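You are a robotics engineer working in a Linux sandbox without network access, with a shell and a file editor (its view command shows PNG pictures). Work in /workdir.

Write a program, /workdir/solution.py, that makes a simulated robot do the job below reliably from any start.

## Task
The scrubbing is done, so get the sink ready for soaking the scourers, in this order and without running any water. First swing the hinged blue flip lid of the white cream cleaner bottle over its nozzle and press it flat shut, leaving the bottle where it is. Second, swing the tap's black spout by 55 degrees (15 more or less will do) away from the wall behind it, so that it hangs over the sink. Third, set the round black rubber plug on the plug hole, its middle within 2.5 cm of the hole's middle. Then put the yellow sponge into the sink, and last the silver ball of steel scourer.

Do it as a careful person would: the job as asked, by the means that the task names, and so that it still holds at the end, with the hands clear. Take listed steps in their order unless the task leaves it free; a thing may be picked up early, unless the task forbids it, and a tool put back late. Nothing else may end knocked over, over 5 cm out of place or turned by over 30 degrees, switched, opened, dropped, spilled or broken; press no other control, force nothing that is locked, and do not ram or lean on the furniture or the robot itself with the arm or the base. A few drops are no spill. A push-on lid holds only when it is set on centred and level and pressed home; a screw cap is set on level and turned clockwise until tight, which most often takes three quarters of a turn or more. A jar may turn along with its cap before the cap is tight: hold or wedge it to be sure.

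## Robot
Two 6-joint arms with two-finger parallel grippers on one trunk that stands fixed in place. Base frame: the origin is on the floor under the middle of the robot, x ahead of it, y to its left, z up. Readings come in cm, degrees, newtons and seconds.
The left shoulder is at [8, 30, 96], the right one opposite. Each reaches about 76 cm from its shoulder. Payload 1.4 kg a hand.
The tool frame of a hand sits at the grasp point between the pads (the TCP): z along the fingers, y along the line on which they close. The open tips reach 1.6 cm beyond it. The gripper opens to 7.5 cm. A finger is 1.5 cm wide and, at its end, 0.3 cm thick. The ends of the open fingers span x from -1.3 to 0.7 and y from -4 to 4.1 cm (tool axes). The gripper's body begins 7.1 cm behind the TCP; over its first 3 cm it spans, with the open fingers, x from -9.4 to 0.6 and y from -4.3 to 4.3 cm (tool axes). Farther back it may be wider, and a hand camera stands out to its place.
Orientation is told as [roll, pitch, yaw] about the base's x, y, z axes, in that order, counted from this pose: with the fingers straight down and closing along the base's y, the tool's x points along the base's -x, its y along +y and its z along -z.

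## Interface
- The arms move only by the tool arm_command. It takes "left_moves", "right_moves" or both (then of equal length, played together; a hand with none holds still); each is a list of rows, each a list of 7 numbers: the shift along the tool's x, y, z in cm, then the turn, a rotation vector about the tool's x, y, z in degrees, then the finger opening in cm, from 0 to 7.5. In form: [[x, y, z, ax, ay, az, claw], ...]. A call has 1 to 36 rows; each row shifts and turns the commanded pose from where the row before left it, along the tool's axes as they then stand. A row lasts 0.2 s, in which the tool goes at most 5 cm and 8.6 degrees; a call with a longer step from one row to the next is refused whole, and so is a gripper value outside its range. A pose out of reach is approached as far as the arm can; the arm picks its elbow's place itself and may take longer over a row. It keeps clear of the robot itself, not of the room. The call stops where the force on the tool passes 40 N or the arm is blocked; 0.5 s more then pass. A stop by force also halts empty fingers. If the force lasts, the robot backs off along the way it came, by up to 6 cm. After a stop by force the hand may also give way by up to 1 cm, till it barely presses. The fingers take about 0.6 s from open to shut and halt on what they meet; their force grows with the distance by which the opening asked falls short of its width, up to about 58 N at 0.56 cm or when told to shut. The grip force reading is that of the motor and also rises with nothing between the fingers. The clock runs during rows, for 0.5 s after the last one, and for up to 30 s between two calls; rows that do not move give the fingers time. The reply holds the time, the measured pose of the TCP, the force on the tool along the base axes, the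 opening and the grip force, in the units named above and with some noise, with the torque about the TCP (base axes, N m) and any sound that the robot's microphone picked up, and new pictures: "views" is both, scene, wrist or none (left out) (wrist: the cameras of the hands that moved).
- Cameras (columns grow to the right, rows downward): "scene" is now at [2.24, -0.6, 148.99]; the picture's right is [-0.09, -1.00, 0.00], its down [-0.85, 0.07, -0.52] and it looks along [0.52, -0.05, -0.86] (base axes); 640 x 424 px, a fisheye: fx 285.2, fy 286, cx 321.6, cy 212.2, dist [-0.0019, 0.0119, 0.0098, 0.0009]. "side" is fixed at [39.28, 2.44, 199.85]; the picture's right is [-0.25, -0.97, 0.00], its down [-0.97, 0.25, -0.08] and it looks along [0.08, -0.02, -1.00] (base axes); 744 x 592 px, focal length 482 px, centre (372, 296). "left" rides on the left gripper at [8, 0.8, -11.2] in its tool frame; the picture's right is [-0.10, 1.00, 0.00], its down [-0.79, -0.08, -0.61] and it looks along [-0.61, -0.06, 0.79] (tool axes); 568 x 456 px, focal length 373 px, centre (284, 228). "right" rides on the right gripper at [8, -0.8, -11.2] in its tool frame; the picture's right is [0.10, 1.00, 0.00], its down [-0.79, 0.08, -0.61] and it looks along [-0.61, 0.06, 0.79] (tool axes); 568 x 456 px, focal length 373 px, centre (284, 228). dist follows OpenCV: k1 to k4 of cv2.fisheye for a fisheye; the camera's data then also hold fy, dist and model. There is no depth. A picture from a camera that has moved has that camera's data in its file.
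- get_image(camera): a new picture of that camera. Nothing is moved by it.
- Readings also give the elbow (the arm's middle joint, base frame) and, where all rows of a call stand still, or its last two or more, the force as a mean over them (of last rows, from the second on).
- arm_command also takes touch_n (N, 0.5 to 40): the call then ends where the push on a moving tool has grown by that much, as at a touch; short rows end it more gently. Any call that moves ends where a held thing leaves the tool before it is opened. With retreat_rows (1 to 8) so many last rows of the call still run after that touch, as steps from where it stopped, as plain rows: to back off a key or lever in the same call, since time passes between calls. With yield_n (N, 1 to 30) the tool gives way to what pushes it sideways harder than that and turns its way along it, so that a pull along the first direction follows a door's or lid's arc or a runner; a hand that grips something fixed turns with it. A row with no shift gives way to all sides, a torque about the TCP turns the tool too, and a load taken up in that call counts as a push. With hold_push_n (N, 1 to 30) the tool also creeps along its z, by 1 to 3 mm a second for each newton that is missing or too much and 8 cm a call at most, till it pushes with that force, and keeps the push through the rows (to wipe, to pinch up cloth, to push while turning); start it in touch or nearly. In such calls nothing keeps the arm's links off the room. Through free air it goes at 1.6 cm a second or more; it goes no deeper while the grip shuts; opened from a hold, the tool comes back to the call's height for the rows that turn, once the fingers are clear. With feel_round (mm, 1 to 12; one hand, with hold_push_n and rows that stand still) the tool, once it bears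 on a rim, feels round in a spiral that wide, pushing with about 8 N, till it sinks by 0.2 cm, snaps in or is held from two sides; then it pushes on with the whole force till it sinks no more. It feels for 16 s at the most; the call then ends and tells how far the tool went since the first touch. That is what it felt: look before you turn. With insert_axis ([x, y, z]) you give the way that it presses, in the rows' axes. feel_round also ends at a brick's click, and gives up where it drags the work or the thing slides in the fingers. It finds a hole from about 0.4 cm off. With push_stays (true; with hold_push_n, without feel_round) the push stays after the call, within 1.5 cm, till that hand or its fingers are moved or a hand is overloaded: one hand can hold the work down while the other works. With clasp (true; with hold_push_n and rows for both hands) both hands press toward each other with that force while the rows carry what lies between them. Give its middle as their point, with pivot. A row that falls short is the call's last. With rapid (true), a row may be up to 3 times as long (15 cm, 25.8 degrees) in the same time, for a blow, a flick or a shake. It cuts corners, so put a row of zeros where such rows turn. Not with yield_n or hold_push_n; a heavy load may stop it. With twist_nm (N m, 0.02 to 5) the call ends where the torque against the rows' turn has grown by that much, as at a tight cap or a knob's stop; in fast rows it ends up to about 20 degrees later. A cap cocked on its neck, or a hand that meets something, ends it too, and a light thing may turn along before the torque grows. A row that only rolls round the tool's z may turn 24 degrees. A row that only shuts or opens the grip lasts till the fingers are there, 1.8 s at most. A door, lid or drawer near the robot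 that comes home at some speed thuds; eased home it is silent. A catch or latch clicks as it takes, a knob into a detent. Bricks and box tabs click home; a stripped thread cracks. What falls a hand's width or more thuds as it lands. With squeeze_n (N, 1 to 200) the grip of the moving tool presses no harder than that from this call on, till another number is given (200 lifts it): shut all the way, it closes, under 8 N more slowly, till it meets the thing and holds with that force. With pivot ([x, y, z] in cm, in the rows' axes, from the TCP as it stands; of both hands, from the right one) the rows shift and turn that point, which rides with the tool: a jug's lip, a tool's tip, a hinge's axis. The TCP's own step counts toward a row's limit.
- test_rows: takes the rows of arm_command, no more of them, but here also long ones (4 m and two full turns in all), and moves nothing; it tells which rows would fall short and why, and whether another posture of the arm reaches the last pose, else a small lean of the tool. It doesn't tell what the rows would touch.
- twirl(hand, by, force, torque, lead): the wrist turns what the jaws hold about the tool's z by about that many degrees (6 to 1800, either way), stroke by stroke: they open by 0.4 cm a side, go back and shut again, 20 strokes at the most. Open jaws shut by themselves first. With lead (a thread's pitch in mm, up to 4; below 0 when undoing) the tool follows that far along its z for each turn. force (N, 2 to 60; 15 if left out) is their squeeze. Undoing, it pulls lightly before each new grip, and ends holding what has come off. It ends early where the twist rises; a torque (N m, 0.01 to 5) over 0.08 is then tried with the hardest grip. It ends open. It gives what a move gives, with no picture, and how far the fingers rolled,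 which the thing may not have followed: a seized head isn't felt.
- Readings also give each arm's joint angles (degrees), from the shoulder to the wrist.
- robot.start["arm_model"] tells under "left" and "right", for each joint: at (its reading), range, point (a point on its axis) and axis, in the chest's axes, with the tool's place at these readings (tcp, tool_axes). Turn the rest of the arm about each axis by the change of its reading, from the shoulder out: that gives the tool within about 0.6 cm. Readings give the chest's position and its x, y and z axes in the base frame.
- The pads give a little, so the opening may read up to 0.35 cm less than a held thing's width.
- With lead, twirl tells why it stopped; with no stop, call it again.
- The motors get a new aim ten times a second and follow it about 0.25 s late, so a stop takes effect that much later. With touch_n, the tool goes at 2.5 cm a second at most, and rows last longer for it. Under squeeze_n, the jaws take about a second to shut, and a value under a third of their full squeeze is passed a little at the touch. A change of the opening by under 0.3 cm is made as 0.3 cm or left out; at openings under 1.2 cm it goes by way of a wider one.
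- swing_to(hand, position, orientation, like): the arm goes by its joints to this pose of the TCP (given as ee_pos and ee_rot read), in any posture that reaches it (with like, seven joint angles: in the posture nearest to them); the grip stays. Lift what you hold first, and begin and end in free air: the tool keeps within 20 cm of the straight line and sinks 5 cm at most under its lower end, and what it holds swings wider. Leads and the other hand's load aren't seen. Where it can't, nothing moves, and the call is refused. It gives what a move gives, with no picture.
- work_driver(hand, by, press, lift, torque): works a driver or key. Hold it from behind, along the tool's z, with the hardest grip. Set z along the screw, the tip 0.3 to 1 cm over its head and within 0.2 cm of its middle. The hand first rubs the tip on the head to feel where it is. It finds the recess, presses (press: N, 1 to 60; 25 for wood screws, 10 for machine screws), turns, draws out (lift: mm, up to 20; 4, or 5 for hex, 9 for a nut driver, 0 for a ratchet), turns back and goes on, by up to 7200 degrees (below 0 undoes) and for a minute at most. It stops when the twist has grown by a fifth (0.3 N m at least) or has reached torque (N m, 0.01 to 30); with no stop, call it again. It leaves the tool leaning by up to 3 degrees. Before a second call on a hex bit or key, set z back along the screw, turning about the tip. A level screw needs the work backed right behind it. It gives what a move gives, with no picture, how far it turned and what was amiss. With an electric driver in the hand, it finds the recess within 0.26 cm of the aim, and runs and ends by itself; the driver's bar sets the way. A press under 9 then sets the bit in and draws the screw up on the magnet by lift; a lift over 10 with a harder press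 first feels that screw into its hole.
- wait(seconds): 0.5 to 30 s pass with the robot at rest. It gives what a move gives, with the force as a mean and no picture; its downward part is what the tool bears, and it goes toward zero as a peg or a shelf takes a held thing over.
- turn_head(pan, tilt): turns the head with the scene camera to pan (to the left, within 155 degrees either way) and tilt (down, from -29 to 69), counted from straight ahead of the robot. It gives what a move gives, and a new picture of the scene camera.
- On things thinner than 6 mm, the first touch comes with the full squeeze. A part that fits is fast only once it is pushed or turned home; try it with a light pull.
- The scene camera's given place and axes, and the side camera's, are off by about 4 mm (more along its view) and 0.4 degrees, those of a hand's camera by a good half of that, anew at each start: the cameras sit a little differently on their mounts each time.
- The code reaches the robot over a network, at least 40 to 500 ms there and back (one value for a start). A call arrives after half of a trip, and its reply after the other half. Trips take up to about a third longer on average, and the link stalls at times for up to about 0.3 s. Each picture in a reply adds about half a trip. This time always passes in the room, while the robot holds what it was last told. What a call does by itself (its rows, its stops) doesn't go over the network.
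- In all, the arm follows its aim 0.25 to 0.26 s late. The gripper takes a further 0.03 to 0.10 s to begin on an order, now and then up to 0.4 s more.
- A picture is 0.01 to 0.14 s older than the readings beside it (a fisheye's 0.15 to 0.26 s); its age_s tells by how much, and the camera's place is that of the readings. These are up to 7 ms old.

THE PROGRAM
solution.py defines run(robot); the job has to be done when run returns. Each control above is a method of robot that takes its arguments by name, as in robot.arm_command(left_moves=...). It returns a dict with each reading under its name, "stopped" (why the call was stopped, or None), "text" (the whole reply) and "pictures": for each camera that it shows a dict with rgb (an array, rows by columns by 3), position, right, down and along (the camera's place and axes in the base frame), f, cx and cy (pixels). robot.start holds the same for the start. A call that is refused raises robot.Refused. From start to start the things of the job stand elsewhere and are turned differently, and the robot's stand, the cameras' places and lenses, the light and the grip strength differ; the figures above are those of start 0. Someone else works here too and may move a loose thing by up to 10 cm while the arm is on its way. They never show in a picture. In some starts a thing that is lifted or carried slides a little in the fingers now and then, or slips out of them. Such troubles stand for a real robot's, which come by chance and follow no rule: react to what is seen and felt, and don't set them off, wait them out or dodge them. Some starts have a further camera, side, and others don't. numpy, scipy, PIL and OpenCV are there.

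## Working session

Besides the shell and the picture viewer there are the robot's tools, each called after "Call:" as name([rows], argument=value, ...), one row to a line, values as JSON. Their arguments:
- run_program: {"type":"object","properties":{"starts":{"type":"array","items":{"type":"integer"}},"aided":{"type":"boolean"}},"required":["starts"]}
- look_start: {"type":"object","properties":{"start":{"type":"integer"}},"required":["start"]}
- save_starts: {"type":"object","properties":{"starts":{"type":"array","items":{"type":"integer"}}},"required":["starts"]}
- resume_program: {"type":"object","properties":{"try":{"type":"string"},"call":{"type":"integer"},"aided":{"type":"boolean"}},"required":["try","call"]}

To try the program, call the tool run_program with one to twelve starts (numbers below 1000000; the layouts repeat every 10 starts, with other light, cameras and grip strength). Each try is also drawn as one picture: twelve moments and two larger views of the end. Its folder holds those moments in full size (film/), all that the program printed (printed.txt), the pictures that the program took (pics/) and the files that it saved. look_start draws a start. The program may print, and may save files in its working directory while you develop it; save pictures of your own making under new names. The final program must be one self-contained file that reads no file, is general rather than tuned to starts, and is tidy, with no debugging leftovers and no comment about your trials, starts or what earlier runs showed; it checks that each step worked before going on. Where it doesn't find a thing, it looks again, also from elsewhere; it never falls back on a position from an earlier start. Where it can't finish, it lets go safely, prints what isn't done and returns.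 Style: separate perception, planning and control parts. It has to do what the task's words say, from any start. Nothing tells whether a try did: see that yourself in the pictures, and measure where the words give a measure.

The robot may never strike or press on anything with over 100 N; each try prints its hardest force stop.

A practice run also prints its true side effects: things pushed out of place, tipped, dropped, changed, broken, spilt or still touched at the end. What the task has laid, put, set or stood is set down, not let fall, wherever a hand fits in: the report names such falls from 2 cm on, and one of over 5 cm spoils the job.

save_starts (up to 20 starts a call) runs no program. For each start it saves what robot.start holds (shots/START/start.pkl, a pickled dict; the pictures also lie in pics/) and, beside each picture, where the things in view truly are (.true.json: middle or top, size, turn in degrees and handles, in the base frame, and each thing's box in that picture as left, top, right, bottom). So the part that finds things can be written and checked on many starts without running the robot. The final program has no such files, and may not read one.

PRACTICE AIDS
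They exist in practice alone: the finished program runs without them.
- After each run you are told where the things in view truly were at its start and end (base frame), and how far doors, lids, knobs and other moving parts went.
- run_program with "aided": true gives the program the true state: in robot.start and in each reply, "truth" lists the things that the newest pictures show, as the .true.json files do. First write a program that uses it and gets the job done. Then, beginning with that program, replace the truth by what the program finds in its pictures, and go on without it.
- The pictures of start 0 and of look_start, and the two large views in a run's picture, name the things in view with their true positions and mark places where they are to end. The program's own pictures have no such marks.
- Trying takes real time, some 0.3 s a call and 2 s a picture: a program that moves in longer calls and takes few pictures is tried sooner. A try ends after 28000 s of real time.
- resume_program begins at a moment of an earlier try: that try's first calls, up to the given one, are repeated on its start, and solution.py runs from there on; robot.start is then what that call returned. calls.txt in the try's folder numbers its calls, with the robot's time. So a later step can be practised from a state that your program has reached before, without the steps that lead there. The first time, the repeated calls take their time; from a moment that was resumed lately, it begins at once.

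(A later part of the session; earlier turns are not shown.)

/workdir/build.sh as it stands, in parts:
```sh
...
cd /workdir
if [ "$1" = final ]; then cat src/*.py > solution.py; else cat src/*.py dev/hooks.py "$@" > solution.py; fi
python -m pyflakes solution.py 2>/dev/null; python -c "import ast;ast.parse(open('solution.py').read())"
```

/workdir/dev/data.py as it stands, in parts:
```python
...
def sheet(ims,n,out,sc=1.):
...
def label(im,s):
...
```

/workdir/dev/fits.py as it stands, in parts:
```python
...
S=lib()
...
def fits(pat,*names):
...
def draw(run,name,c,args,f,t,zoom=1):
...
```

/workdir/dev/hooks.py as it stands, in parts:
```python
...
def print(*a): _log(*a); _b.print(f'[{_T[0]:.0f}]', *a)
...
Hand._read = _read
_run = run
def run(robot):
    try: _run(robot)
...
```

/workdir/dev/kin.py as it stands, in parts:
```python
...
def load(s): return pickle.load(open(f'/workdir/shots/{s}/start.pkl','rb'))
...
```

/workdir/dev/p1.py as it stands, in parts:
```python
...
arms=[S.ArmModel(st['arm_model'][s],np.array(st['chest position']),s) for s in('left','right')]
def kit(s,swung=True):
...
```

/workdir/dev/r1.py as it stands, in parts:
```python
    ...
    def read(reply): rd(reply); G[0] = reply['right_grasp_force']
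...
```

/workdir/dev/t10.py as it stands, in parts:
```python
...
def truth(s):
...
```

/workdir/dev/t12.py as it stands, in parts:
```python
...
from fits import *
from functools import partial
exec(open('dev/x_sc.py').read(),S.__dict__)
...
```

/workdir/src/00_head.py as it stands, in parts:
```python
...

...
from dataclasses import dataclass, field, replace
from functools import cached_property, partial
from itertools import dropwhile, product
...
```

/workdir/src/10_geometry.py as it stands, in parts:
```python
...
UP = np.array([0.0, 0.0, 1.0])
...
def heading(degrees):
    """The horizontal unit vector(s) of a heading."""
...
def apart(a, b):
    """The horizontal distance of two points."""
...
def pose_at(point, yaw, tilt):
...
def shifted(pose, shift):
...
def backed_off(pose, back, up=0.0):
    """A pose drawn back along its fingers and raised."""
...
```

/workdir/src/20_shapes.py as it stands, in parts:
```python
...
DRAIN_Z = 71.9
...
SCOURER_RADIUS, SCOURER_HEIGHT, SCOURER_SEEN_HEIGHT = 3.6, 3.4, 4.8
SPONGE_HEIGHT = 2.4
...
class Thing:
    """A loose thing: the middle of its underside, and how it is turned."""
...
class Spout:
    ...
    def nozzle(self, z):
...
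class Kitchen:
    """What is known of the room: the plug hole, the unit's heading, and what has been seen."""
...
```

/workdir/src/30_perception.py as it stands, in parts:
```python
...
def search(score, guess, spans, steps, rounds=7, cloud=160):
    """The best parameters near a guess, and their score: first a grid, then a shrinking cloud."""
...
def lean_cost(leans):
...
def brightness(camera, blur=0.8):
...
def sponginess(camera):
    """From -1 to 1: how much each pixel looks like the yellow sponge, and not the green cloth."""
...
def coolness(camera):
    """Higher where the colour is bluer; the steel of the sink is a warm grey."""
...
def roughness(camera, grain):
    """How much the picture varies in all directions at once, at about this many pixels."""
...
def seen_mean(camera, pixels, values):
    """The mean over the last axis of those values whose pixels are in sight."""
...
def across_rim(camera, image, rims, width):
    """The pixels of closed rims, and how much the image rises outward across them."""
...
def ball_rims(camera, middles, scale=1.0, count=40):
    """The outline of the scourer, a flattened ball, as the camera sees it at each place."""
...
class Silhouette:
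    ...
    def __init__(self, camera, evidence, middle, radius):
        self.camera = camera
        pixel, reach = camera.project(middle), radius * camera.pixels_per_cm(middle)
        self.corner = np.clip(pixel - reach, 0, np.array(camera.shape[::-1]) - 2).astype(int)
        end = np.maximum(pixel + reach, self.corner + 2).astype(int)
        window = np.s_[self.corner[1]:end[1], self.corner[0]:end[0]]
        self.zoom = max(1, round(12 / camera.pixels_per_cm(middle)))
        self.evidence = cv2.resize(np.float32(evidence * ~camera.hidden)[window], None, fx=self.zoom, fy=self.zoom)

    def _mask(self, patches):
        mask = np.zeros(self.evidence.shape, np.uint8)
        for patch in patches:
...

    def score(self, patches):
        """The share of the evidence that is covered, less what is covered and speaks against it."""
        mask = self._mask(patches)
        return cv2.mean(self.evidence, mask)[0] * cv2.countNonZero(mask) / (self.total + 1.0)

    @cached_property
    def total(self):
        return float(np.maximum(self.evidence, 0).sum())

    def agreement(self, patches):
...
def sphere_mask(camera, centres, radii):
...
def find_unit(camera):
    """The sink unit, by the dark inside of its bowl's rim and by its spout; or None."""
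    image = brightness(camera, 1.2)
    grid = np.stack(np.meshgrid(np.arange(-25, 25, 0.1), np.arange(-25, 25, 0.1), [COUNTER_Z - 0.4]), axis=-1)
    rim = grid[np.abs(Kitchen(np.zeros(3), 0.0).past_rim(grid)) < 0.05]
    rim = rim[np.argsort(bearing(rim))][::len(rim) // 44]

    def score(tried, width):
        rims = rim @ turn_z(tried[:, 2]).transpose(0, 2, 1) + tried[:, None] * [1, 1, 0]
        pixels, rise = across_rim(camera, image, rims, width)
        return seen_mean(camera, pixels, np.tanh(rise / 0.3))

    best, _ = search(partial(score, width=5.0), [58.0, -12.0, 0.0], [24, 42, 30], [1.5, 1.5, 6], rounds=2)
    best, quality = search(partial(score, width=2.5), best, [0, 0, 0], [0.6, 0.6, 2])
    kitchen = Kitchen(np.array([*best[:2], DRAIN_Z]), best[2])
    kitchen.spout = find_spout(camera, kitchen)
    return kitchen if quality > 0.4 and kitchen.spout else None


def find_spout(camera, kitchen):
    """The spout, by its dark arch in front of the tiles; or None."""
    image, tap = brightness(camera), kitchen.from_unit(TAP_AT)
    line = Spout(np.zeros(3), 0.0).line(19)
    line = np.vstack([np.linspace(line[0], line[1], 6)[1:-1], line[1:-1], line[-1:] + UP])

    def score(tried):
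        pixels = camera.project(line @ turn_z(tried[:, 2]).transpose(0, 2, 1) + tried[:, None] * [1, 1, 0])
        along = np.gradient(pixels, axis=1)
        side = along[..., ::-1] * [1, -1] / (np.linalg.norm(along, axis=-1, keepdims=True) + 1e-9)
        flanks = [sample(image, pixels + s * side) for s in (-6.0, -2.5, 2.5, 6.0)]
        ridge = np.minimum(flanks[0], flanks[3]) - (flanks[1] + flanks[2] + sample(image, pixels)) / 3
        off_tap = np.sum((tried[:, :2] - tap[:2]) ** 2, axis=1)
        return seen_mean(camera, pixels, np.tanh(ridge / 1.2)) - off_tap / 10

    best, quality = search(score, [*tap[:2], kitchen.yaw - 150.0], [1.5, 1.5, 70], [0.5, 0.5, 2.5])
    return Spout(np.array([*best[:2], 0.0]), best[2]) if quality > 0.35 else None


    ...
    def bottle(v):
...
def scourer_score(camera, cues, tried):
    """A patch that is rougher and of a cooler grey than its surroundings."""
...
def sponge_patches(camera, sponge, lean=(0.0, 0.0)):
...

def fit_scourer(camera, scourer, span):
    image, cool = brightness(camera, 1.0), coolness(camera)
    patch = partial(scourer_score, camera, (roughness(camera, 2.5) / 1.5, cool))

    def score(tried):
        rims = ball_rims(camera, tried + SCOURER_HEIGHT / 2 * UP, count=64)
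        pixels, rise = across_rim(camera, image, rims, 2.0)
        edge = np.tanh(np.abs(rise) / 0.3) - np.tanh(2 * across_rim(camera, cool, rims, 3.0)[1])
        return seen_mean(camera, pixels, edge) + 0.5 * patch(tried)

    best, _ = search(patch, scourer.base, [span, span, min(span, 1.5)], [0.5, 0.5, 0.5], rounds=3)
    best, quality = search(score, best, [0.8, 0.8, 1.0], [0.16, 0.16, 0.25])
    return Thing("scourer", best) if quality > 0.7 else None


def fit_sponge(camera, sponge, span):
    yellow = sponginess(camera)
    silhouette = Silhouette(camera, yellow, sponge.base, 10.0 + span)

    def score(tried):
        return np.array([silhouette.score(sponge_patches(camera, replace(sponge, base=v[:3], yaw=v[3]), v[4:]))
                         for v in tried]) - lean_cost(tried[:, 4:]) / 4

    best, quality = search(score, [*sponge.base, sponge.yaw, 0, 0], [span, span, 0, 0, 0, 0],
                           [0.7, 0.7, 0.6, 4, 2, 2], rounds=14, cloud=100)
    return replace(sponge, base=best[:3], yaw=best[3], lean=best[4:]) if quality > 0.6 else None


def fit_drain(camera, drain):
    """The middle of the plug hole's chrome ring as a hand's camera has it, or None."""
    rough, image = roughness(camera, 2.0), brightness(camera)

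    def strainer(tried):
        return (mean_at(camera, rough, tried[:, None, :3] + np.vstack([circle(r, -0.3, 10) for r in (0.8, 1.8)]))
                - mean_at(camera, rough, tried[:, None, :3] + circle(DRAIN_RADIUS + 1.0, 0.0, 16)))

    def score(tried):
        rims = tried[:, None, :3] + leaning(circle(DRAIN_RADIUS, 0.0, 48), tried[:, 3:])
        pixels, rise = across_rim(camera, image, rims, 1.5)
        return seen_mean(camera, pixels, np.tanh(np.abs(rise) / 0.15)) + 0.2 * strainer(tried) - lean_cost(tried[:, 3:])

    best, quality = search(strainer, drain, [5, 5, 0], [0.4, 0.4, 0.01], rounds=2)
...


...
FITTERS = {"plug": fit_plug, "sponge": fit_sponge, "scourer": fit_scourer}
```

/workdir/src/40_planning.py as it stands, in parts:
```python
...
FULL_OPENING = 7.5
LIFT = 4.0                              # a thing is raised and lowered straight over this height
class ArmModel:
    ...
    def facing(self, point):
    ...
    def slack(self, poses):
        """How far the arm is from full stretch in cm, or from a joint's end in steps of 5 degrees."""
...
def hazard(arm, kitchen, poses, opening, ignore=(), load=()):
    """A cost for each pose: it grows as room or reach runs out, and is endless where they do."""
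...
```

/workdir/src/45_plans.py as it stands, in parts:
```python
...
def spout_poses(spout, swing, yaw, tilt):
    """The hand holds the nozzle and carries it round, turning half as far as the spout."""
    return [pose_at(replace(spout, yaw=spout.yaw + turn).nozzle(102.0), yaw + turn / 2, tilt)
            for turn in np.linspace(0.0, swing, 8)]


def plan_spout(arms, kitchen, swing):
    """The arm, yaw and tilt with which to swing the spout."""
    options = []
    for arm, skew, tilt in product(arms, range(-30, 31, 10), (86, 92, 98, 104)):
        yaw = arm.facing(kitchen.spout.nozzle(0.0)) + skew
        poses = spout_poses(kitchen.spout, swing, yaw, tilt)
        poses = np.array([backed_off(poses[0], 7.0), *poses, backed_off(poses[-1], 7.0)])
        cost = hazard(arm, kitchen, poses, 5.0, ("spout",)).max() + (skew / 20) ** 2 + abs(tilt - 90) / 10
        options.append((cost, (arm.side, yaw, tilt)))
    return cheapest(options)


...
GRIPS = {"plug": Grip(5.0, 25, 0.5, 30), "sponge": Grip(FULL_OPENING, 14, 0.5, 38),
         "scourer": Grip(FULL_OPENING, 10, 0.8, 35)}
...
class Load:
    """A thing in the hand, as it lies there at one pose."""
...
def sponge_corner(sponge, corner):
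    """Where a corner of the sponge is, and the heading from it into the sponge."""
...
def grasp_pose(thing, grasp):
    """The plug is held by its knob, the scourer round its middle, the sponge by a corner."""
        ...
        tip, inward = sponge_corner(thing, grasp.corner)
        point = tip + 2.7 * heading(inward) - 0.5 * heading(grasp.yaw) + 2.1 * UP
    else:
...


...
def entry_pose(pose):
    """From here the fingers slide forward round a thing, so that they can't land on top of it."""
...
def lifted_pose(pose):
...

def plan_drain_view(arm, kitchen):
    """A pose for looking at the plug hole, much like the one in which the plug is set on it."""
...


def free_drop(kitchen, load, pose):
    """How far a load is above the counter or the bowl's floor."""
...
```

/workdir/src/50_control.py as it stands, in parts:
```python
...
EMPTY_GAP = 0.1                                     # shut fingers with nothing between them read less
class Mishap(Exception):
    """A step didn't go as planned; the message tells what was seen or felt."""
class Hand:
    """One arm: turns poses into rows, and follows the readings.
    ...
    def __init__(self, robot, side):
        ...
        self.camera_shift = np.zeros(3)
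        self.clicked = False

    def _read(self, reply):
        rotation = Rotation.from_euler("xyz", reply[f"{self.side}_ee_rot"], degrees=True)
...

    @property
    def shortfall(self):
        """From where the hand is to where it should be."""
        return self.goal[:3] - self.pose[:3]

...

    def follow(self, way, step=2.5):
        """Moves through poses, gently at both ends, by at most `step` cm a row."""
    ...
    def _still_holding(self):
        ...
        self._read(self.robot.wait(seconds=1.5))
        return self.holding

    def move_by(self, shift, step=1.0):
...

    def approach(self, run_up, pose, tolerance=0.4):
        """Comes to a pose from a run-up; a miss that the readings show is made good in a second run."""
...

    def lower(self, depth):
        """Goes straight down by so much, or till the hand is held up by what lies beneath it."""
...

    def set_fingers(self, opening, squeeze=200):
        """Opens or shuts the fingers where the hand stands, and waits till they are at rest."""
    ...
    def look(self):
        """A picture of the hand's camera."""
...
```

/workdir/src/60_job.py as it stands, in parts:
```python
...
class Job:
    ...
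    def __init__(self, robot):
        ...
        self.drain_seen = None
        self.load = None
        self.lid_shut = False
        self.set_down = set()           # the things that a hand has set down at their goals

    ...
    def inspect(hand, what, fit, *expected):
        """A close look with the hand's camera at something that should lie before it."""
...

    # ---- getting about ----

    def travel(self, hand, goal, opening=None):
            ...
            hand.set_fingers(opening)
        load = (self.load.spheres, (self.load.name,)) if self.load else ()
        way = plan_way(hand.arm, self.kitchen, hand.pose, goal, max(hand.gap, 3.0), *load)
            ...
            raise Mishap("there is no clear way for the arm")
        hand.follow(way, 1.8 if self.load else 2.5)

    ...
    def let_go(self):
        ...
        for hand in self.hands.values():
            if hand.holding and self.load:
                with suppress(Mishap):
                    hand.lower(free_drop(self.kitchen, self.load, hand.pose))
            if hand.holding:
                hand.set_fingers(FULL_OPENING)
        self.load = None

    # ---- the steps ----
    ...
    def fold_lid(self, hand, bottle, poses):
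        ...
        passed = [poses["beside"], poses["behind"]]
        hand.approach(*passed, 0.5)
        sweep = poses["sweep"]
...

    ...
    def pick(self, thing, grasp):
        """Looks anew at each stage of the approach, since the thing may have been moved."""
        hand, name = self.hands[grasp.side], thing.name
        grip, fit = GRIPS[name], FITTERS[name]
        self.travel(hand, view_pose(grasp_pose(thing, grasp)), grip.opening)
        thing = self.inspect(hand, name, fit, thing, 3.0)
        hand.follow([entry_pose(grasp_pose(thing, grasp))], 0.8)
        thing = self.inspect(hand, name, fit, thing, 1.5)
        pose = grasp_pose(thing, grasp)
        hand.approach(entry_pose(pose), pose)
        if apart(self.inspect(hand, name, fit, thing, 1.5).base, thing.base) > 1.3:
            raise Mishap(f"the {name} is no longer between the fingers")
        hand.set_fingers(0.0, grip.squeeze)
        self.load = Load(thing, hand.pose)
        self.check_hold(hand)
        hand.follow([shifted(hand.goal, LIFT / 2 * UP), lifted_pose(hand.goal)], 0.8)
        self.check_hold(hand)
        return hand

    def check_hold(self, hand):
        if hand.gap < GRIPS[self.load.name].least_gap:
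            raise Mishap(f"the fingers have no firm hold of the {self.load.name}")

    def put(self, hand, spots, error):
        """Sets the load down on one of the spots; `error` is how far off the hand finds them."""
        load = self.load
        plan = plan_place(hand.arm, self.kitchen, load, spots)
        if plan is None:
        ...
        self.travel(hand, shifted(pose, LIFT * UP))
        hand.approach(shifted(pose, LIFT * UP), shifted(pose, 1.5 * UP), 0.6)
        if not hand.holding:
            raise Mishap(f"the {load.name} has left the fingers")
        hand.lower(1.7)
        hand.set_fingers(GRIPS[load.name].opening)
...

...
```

View /workdir/tmp/m.png

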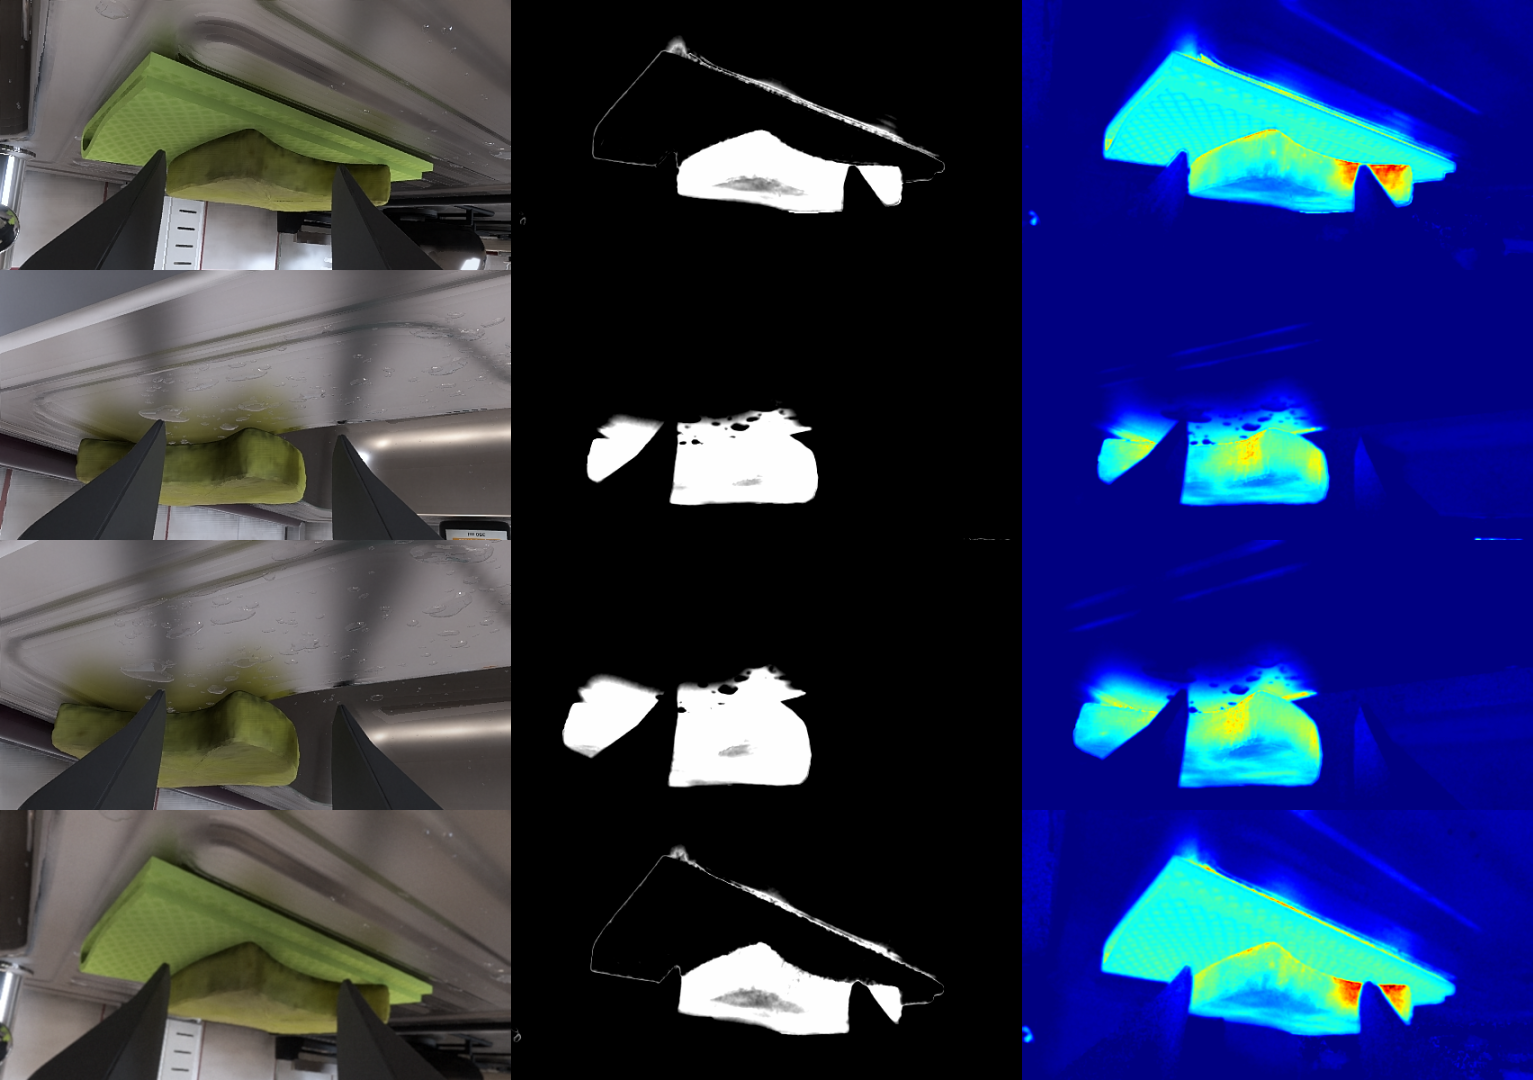

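```bash
cd /workdir && cat > dev/ed.py <<'E'
def sub(p,*pairs):
    p='/workdir/'+p; s=open(p).read()
    for a,b in pairs:
        assert s.count(a)==1,(p,a,s.count(a))
        s=s.replace(a,b)
    open(p,'w').write(s)
def cut(p,a,b,new):
    p='/workdir/'+p; s=open(p).read(); i=s.index(a); j=s.index(b,i)
    open(p,'w').write(s[:i]+new+s[j:])
E
python - <<'E'
import sys; sys.path.insert(0,'dev')
from ed import *
cut('src/30_perception.py','def fit_scourer','def fit_sponge','''def fit_scourer(camera, scourer, span):
    """Its outline is faint from close by, so the fit keeps the nearer to the guess the smaller the span is."""
    image, cool = brightness(camera, 1.0), coolness(camera)
    cues = (roughness(camera, 2.5) / 1.5, cool)

    def score(tried, width):
        rims = ball_rims(camera, tried + SCOURER_HEIGHT / 2 * UP, count=64)
        pixels, rise = across_rim(camera, image, rims, width)
        edge = np.tanh(np.abs(rise) / 0.3) - np.tanh(2 * across_rim(camera, cool, rims, width + 1)[1])
        return (seen_mean(camera, pixels, edge) + 0.5 * scourer_score(camera, cues, tried)
                - np.sum((tried - scourer.base) ** 2, axis=1) / span ** 3.5)

    best, _ = search(partial(score, width=5.0), scourer.base, [span, span, 1.5], [0.3] * 3, rounds=3)
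    best, quality = search(partial(score, width=2.0), best, [0.5] * 3, [0.12] * 3)
    return Thing("scourer", best) if quality > 0.4 + 0.15 * span else None


''')
cut('src/30_perception.py','    best, _ = search(partial(score, width=5.0), [58.0','def find_spout','''    guesses = [search(partial(score, width=5.0), [x, y, 0.0], [7.5, 10.5, 30], [1.5, 1.5, 6], rounds=2)
               for x, y in product((43, 58, 73), (-44, -23, -2, 19))]
    for guess, _ in sorted(guesses, key=lambda found: -found[1]):
        best, quality = search(partial(score, width=2.5), guess, [0, 0, 0], [0.6, 0.6, 2])
        kitchen = Kitchen(np.array([*best[:2], DRAIN_Z]), best[2])
        kitchen.spout = find_spout(camera, kitchen) if quality > 0.3 else None
        if kitchen.spout:
            return kitchen
    return None


''')
sub('src/30_perception.py',
('''    def score(self, patches):
        """The share of the evidence that is covered, less what is covered and speaks against it."""
        mask = self._mask(patches)
        return cv2.mean(self.evidence, mask)[0] * cv2.countNonZero(mask) / (self.total + 1.0)

    @cached_property
    def total(self):
        return float(np.maximum(self.evidence, 0).sum())
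''','''    def score(self, patches, mirrored=()):
        """The share of the evidence that is covered, less what is covered and speaks against it.

        The mirrored patches are where steel may show a reflection: they can only add to the share.
        """
        mask = self._mask(patches)
        covered = cv2.mean(self.evidence, mask)[0] * cv2.countNonZero(mask)
        if mirrored:
            mask = self._mask(mirrored) & ~mask
            covered += MW * cv2.mean(self.support, mask)[0] * cv2.countNonZero(mask)
        return covered / self.total
'''),
('''fx=self.zoom, fy=self.zoom)
''','''fx=self.zoom, fy=self.zoom)
        self.support = np.maximum(self.evidence, 0)
        self.total = float(self.support.sum()) + 1.0
'''),
('''        return np.array([silhouette.score(sponge_patches(camera, replace(sponge, base=v[:3], yaw=v[3]), v[4:]))
                         for v in tried]) - lean_cost(tried[:, 4:]) / 4
''','''        outlines = (sponge_patches(camera, replace(sponge, base=v[:3], yaw=v[3]), v[4:]) for v in tried)
        return (np.array([silhouette.score([sides, top], [sides - SPONGE_HEIGHT * UP]) for sides, top in outlines])
                - lean_cost(tried[:, 4:]) / 4)
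'''),
('''def fit_drain(''','''def shows_sponge_at(camera, point):
    """Whether the sponge fills much of what is in sight right round a point."""
    near = sphere_mask(camera, [point], [1.8]) & ~camera.hidden
    return bool(near.any() and np.mean(sponginess(camera)[near] > 0) > 0.3)


def fit_drain('''))
sub('src/00_head.py',('from functools import cached_property, partial','from functools import partial'))
E
cat > dev/t14.py <<'E'
import sys,time; sys.path.insert(0,'dev')
from fits import *
ims=[]
for run,name,c,args,f,t in fits(sys.argv[1],'fit_sponge'):
    out=[]
    for S.MW in (0,.6,.85):
        t0=time.time(); r=S.fit_sponge(c,*args); out.append(r and '%s y%.0f tip %s'%(r.base,r.yaw,S.sponge_corner(r,1 if t>260 else 0)[0]))
        if t>260 or t<210 and '100' in run: ims.append(label(draw(run,name,c,args,r,t)[:270],f'{t:.0f} {S.MW}'))
    print(run,round(t),*out,'%.1f'%(time.time()-t0),sep=' | ')
sheet(ims[-15:],3,'tmp/m.png',0.9)
E
OMP_NUM_THREADS=1 python dev/t14.py '01[58]*'
```

```text
015_start1 | 207 | [58.4  14.02 86.19] y0 tip [53.63  8.89 86.27] | [58.32 13.96 86.22] y0 tip [53.54  8.84 86.41] | [58.13 13.84 86.3 ] y0 tip [53.34  8.72 86.61] | 3.8
015_start1 | 211 | [58.49 13.71 86.42] y1 tip [53.82  8.49 86.52] | [58.42 13.66 86.44] y2 tip [53.78  8.41 86.55] | [58.39 13.63 86.44] y2 tip [53.73  8.4  86.56] | 4.0
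015_start1 | 220 | [58.78 13.82 86.58] y3 tip [54.25  8.48 86.61] | [58.73 13.78 86.59] y2 tip [54.09  8.53 86.63] | [58.73 13.77 86.59] y2 tip [54.09  8.53 86.62] | 4.0
015_start3 | 188 | [63.61  4.97 88.54] y-1 tip [58.7  -0.02 88.11] | [63.52  4.9  88.57] y-0 tip [58.72 -0.2  88.27] | [63.51  4.89 88.58] y-0 tip [58.7  -0.2  88.28] | 4.0
015_start3 | 192 | [63.32  4.92 88.47] y1 tip [58.57 -0.23 88.01] | [63.32  4.9  88.48] y1 tip [58.64 -0.31 88.02] | [63.22  4.8  88.53] y1 tip [58.52 -0.4  88.15] | 4.1
015_start3 | 198 | [63.52  5.1  88.46] y-1 tip [58.67  0.05 87.99] | [63.34  4.86 88.49] y-1 tip [58.41 -0.12 88.14] | [63.1   4.53 88.57] y-4 tip [57.98 -0.25 88.35] | 4.3
018_start100 | 202 | [58.64  8.64 85.77] y-1 tip [53.8   3.58 85.99] | [58.56  8.58 85.84] y-0 tip [53.74  3.49 86.1 ] | [58.58  8.57 85.83] y-0 tip [53.74  3.51 86.19] | 3.8
018_start100 | 206 | [58.83  8.38 85.98] y1 tip [54.11  3.21 86.18] | [58.7   8.29 86.04] y1 tip [54.02  3.08 86.33] | [58.7   8.32 86.05] y-0 tip [53.89  3.22 86.27] | 3.7
018_start100 | 209 | [59.04  8.56 86.02] y1 tip [54.29  3.41 86.17] | [59.01  8.52 86.01] y1 tip [54.28  3.36 86.25] | [58.94  8.44 86.06] y1 tip [54.27  3.23 86.3 ] | 4.1
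018_start106 | 227 | [58.34 14.33 87.1 ] y1 tip [53.64  9.14 87.16] | [58.24 14.28 87.15] y2 tip [53.59  9.04 87.25] | [58.25 14.29 87.15] y1 tip [53.57  9.08 87.3 ] | 4.1
018_start106 | 231 | [58.05 14.32 87.26] y2 tip [53.44  9.05 87.31] | [58.01 14.31 87.29] y2 tip [53.4   9.04 87.36] | [57.99 14.29 87.29] y2 tip [53.38  9.01 87.37] | 3.7
018_start106 | 235 | [58.42 14.13 87.24] y4 tip [53.95  8.73 87.18] | [58.37 14.06 87.26] y4 tip [53.95  8.63 87.24] | [58.34 14.07 87.29] y4 tip [53.9   8.65 87.29] | 4.6
018_start106 | 264 | [ 42.19 -37.8   85.19] y-12 tip [ 37.6  -32.94  83.9 ] | [ 40.43 -37.41  87.08] y-5 tip [ 35.28 -33.14  87.87] | [ 41.22 -37.56  86.41] y-9 tip [ 36.4  -32.93  86.86] | 3.8
018_start106 | 270 | [ 42.86 -37.57  84.95] y-11 tip [ 38.21 -32.76  84.54] | [ 42.64 -37.44  85.16] y-14 tip [ 38.22 -32.43  84.89] | [ 42.81 -37.61  85.37] y-9 tip [ 37.99 -32.98  85.42] | 3.9
018_start106 | 278 | [ 42.87 -37.92  84.81] y-15 tip [ 38.5  -32.86  84.33] | [ 42.8  -37.93  84.98] y-14 tip [ 38.38 -32.92  84.64] | [ 42.9  -38.07  85.15] y-9 tip [ 38.1  -33.42  85.17] | 4.3
```

View /workdir/tmp/m.png

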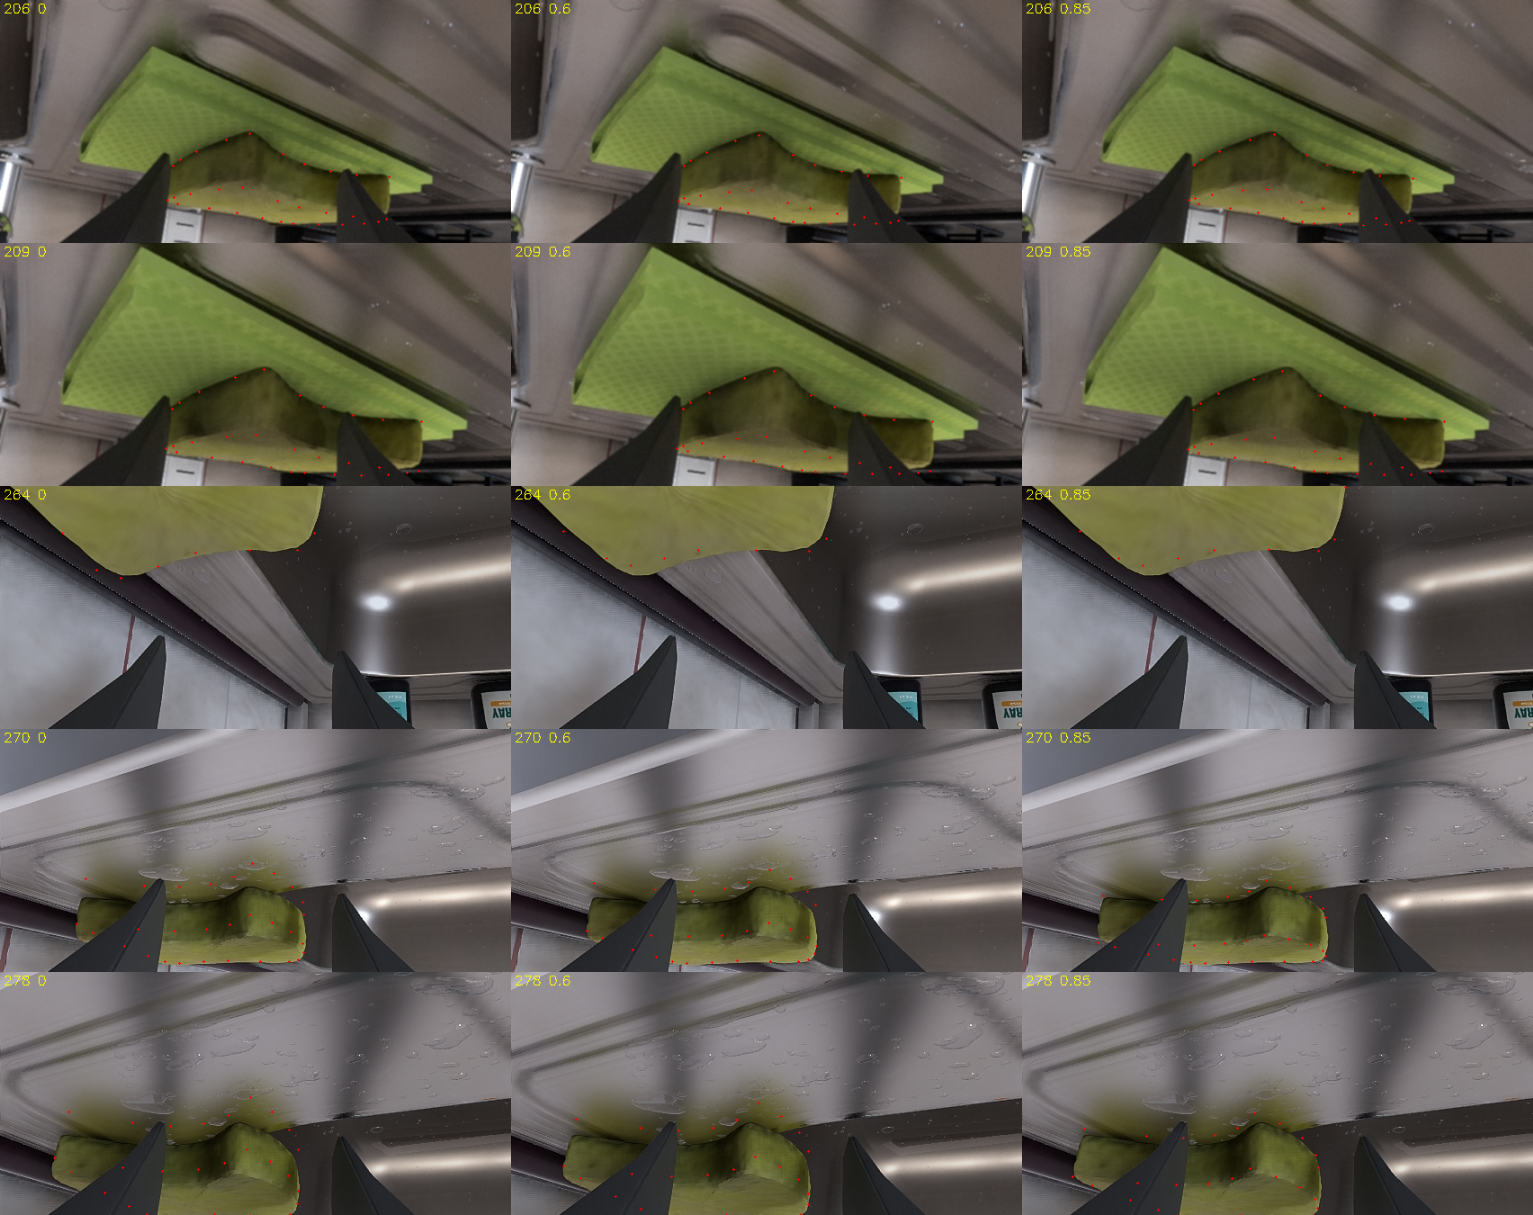

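```bash
cd /workdir && python - <<'E'
import sys; sys.path.insert(0,'dev')
from ed import *
sub('src/30_perception.py',('MW *','0.85 *'))
sub('src/45_plans.py',
('''    return [pose_at(replace(spout, yaw=spout.yaw + turn).nozzle(102.0), yaw + turn / 2, tilt)
''','''    return [backed_off(pose_at(replace(spout, yaw=spout.yaw + turn).nozzle(102.0), yaw + turn / 2, tilt), 0.3)
'''),
('''    """The arm, yaw and tilt with which to swing the spout."""
''','''    """The arm, yaw and tilt with which to swing the spout; its distance is unsure, so a near miss is tried."""
'''),
('range(-30, 31, 10), (86, 92, 98, 104)):','range(-30, 31, 5), range(86, 105, 3)):'),
('''        poses = np.array([backed_off(poses[0], 7.0), *poses, backed_off(poses[-1], 7.0)])
        cost = hazard(arm, kitchen, poses, 5.0, ("spout",)).max() + (skew / 20) ** 2 + abs(tilt - 90) / 10
''','''        poses = np.array([backed_off(pose, back) for pose in poses for back in (2.5, 7.0)])
        cost = hazard(arm, kitchen, poses, 5.0, ("spout",)).max() + (skew / 20) ** 2 + abs(tilt - 90) / 10
        cost += 3 * max(5.0 - arm.slack(poses[0]), 0.0)
'''),
('tip + 2.7 * heading(inward)','tip + 3.2 * heading(inward)'))
sub('src/50_control.py',
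('''        self.clicked = False
''','''        self.clicked = False
        self.load = None
'''),
('''    @property
    def holding(self):
        return self.opening == 0.0 and self.gap > EMPTY_GAP
''','''    def holds_load(self):
        """The fingers' gap tells; but they can shut all the way on the soft sponge and still hold it."""
        if self.load is None:
            return False
        return self.gap > EMPTY_GAP or self.load.name == "sponge" and shows_sponge_at(self.look(), self.pose[:3])
'''),
('''        return self.holding
''','''        return self.holds_load()
'''))
cut('src/50_control.py','    def approach(','    def lower(','''    def slide_in(self, run_up, pose):
        """Comes to a pose from a run-up; where the fingers scrape along, it comes again a little higher."""
        self.follow([run_up, pose], 0.7)
        if self.shortfall[2] < -0.4:
            rise = (0.4 - self.shortfall[2]) * UP
            self.follow([shifted(pose, rise + UP), shifted(run_up, rise), shifted(pose, rise)], 0.7)

''')
sub('src/60_job.py',
('''        self.load = None
        self.lid_shut''','''        self.lid_shut'''),
('''        load = (self.load.spheres, (self.load.name,)) if self.load else ()''','''        load = (hand.load.spheres, (hand.load.name,)) if hand.load else ()'''),
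('1.8 if self.load else 2.5','1.8 if hand.load else 2.5'),
('''            if hand.holding and self.load:
                with suppress(Mishap):
                    hand.lower(free_drop(self.kitchen, self.load, hand.pose))
            if hand.holding:
                hand.set_fingers(FULL_OPENING)
        self.load = None
''','''            if hand.holds_load():
                with suppress(Mishap):
                    hand.lower(free_drop(self.kitchen, hand.load, hand.pose))
                hand.set_fingers(GRIPS[hand.load.name].opening)
            elif hand.opening == 0.0:
                hand.set_fingers(4.0)
            hand.load = None
'''),
('hand.approach(*passed, 0.5)','hand.follow(passed, 0.7)'),
('''        thing = self.inspect(hand, name, fit, thing, 3.0)
        hand.follow([entry_pose(grasp_pose(thing, grasp))], 0.8)
        thing = self.inspect(hand, name, fit, thing, 1.5)
        pose = grasp_pose(thing, grasp)
        hand.approach(entry_pose(pose), pose)
        if apart(self.inspect(hand, name, fit, thing, 1.5).base, thing.base) > 1.3:
            raise Mishap(f"the {name} is no longer between the fingers")
        hand.set_fingers(0.0, grip.squeeze)
        self.load = Load(thing, hand.pose)
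        self.check_hold(hand)
        hand.follow([shifted(hand.goal, LIFT / 2 * UP), lifted_pose(hand.goal)], 0.8)
        self.check_hold(hand)
        return hand

    def check_hold(self, hand):
        if hand.gap < GRIPS[self.load.name].least_gap:
            raise Mishap(f"the fingers have no firm hold of the {self.load.name}")
''','''        thing = self.find_again(hand, thing, 3.0)
        hand.follow([entry_pose(grasp_pose(thing, grasp))], 0.8)
        thing = self.find_again(hand, thing, 1.5)
        pose = grasp_pose(thing, grasp)
        hand.slide_in(entry_pose(pose), pose)
        self.find_again(hand, thing, 1.5)
        hand.set_fingers(0.0, grip.squeeze)
        hand.load = Load(thing, hand.pose)
        if hand.gap < grip.least_gap:
            raise Mishap(f"the fingers have no firm hold of the {thing.name}")
        hand.follow([shifted(hand.goal, LIFT / 2 * UP), lifted_pose(hand.goal)], 0.8)
        self.check_hold(hand)
        return hand

    @staticmethod
    def check_hold(hand):
        if not hand.holds_load():
            raise Mishap(f"the {hand.load.name} has left the fingers")
'''),
('''        hand, name = self.hands[grasp.side], thing.name
        grip, fit = GRIPS[name], FITTERS[name]
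''','''        hand, grip = self.hands[grasp.side], GRIPS[thing.name]
'''),
('''    # ---- getting about''','''    def find_again(self, hand, thing, span):
        """A thing as the hand's camera has it, provided it is still about where it was."""
        seen = self.inspect(hand, thing.name, FITTERS[thing.name], thing, span)
        if apart(seen.base, thing.base) > 1.3 * span:
            raise Mishap(f"the {thing.name} is no longer where it was")
        return seen

    # ---- getting about'''),
('''        load = self.load
''','''        load = hand.load
'''),
('''        hand.approach(shifted(pose, LIFT * UP), shifted(pose, 1.5 * UP), 0.6)
        if not hand.holding:
            raise Mishap(f"the {load.name} has left the fingers")
''','''        hand.follow([shifted(pose, 1.5 * UP)], 0.7)
        self.check_hold(hand)
'''),
('''        self.load = None
        self.kitchen.things''','''        hand.load = None
        self.kitchen.things'''))
sub('dev/hooks.py',('plan_drain_view','plan_drain_view shows_sponge_at'),
('_run = run\n','''_hl = Hand.holds_load
def _holds(self):
    if self.load and self.load.name == "sponge" and self.gap > EMPTY_GAP: shows_sponge_at(self.look(), self.pose[:3])
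    return _hl(self)
Hand.holds_load = _holds
_run = run
'''))
E
./build.sh; grep -n "self.load\|holding\|approach(" src/60_job.py; cat > dev/p9.py <<'E'
import sys; sys.path.insert(0,'dev')
from p1 import *
for s in (0,1,2,3,9):
    K=kit(s,False); K.bottle.angle=0; out=[]
    for dx in (0,1.5,3):
        K.spout.pivot[0]+=1.5*(dx>0); p=S.plan_spout(arms,K,-57.7); out.append(p and (p[0],round(p[1]-arms[1].facing(K.spout.nozzle(0))),p[2],round(float(arms[1].slack(S.spout_poses(K.spout,-57,*p[1:])[0])),1)))
    print(s,out)
E
python dev/p9.py; cat > dev/t15.py <<'E'
import sys,time; sys.path.insert(0,'dev')
from t10 import *
for run,name,c,args,f,t in fits(sys.argv[1],'find_unit'):
    if t>5: continue
    T=truth(int(run.split('start')[1])); t0=time.time(); K=S.find_unit(c)
    print(run,f is not None,K and ((K.drain-T['plug hole']['top'])[:2],round(K.yaw,1)),'%.1f'%(time.time()-t0))
E
OMP_NUM_THREADS=1 python dev/t15.py '01[458]*' | paste - -
```

```text
0 [('right', 0, 89, 6.2), ('right', 0, 89, 4.8), ('right', 0, 89, 3.3)]
1 [('right', 0, 89, 5.9), ('right', 0, 89, 4.5), ('right', 0, 89, 3.0)]
2 [('right', 0, 98, 2.5), ('right', 0, 98, 1.0), ('right', 0, 98, -0.5)]
3 [('right', 0, 98, 2.5), ('right', 0, 98, 1.0), ('right', 0, 98, -0.5)]
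9 [('right', 0, 98, 2.2), ('right', 0, 98, 0.7), ('right', 0, 101, -0.6)]
014_start0 False (array([1.98, 0.49]), np.float64(0.3)) 0.9	014_start0 False (array([1.82, 0.69]), np.float64(0.3)) 0.8
014_start0 True (array([2.05, 0.48]), np.float64(0.8)) 0.9	014_start3 True (array([0.57, 0.2 ]), np.float64(-4.2)) 1.2
014_start4 False (array([-0.2 ,  0.77]), np.float64(-0.1)) 1.4	014_start4 False (array([-0.32,  0.77]), np.float64(-2.1)) 0.8
014_start4 False (array([0.87, 0.78]), np.float64(1.1)) 0.7	014_start4 True None 1.3
014_start9 True (array([0.43, 0.74]), np.float64(-0.2)) 0.7	015_start1 False (array([-0.03,  0.5 ]), np.float64(-1.6)) 0.8
015_start1 True (array([0.87, 0.91]), np.float64(1.5)) 0.8	015_start3 True (array([1.13, 0.25]), np.float64(-0.7)) 0.8
015_start9 True (array([0.39, 0.61]), np.float64(0.6)) 0.8	018_start100 False (array([1.51, 0.46]), np.float64(0.8)) 1.0
018_start100 False (array([1.65, 0.56]), np.float64(1.0)) 1.0	018_start100 False (array([1.7 , 0.68]), np.float64(0.7)) 1.0
018_start100 False (array([1.99, 0.38]), np.float64(-1.0)) 0.8	018_start100 False (array([1.56, 0.6 ]), np.float64(1.0)) 0.7
018_start100 False (array([1.58, 0.43]), np.float64(0.7)) 0.9	018_start100 False (array([1.61, 0.75]), np.float64(1.8)) 0.9
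018_start100 False (array([2.  , 0.39]), np.float64(-1.0)) 0.8	018_start100 False (array([1.62, 0.24]), np.float64(-0.1)) 0.7
018_start100 False (array([1.58, 0.44]), np.float64(1.2)) 0.7	018_start100 True (array([1.62, 0.58]), np.float64(1.1)) 1.0
018_start103 True (array([1.52, 0.71]), np.float64(0.6)) 0.8	018_start106 False (array([1.74, 0.99]), np.float64(1.0)) 1.0
018_start106 False (array([0.95, 0.31]), np.float64(3.0)) 1.0	018_start106 True (array([1.48, 0.25]), np.float64(2.4)) 1.1
018_start109 True (array([0.74, 1.29]), np.float64(-0.7)) 0.8	
```

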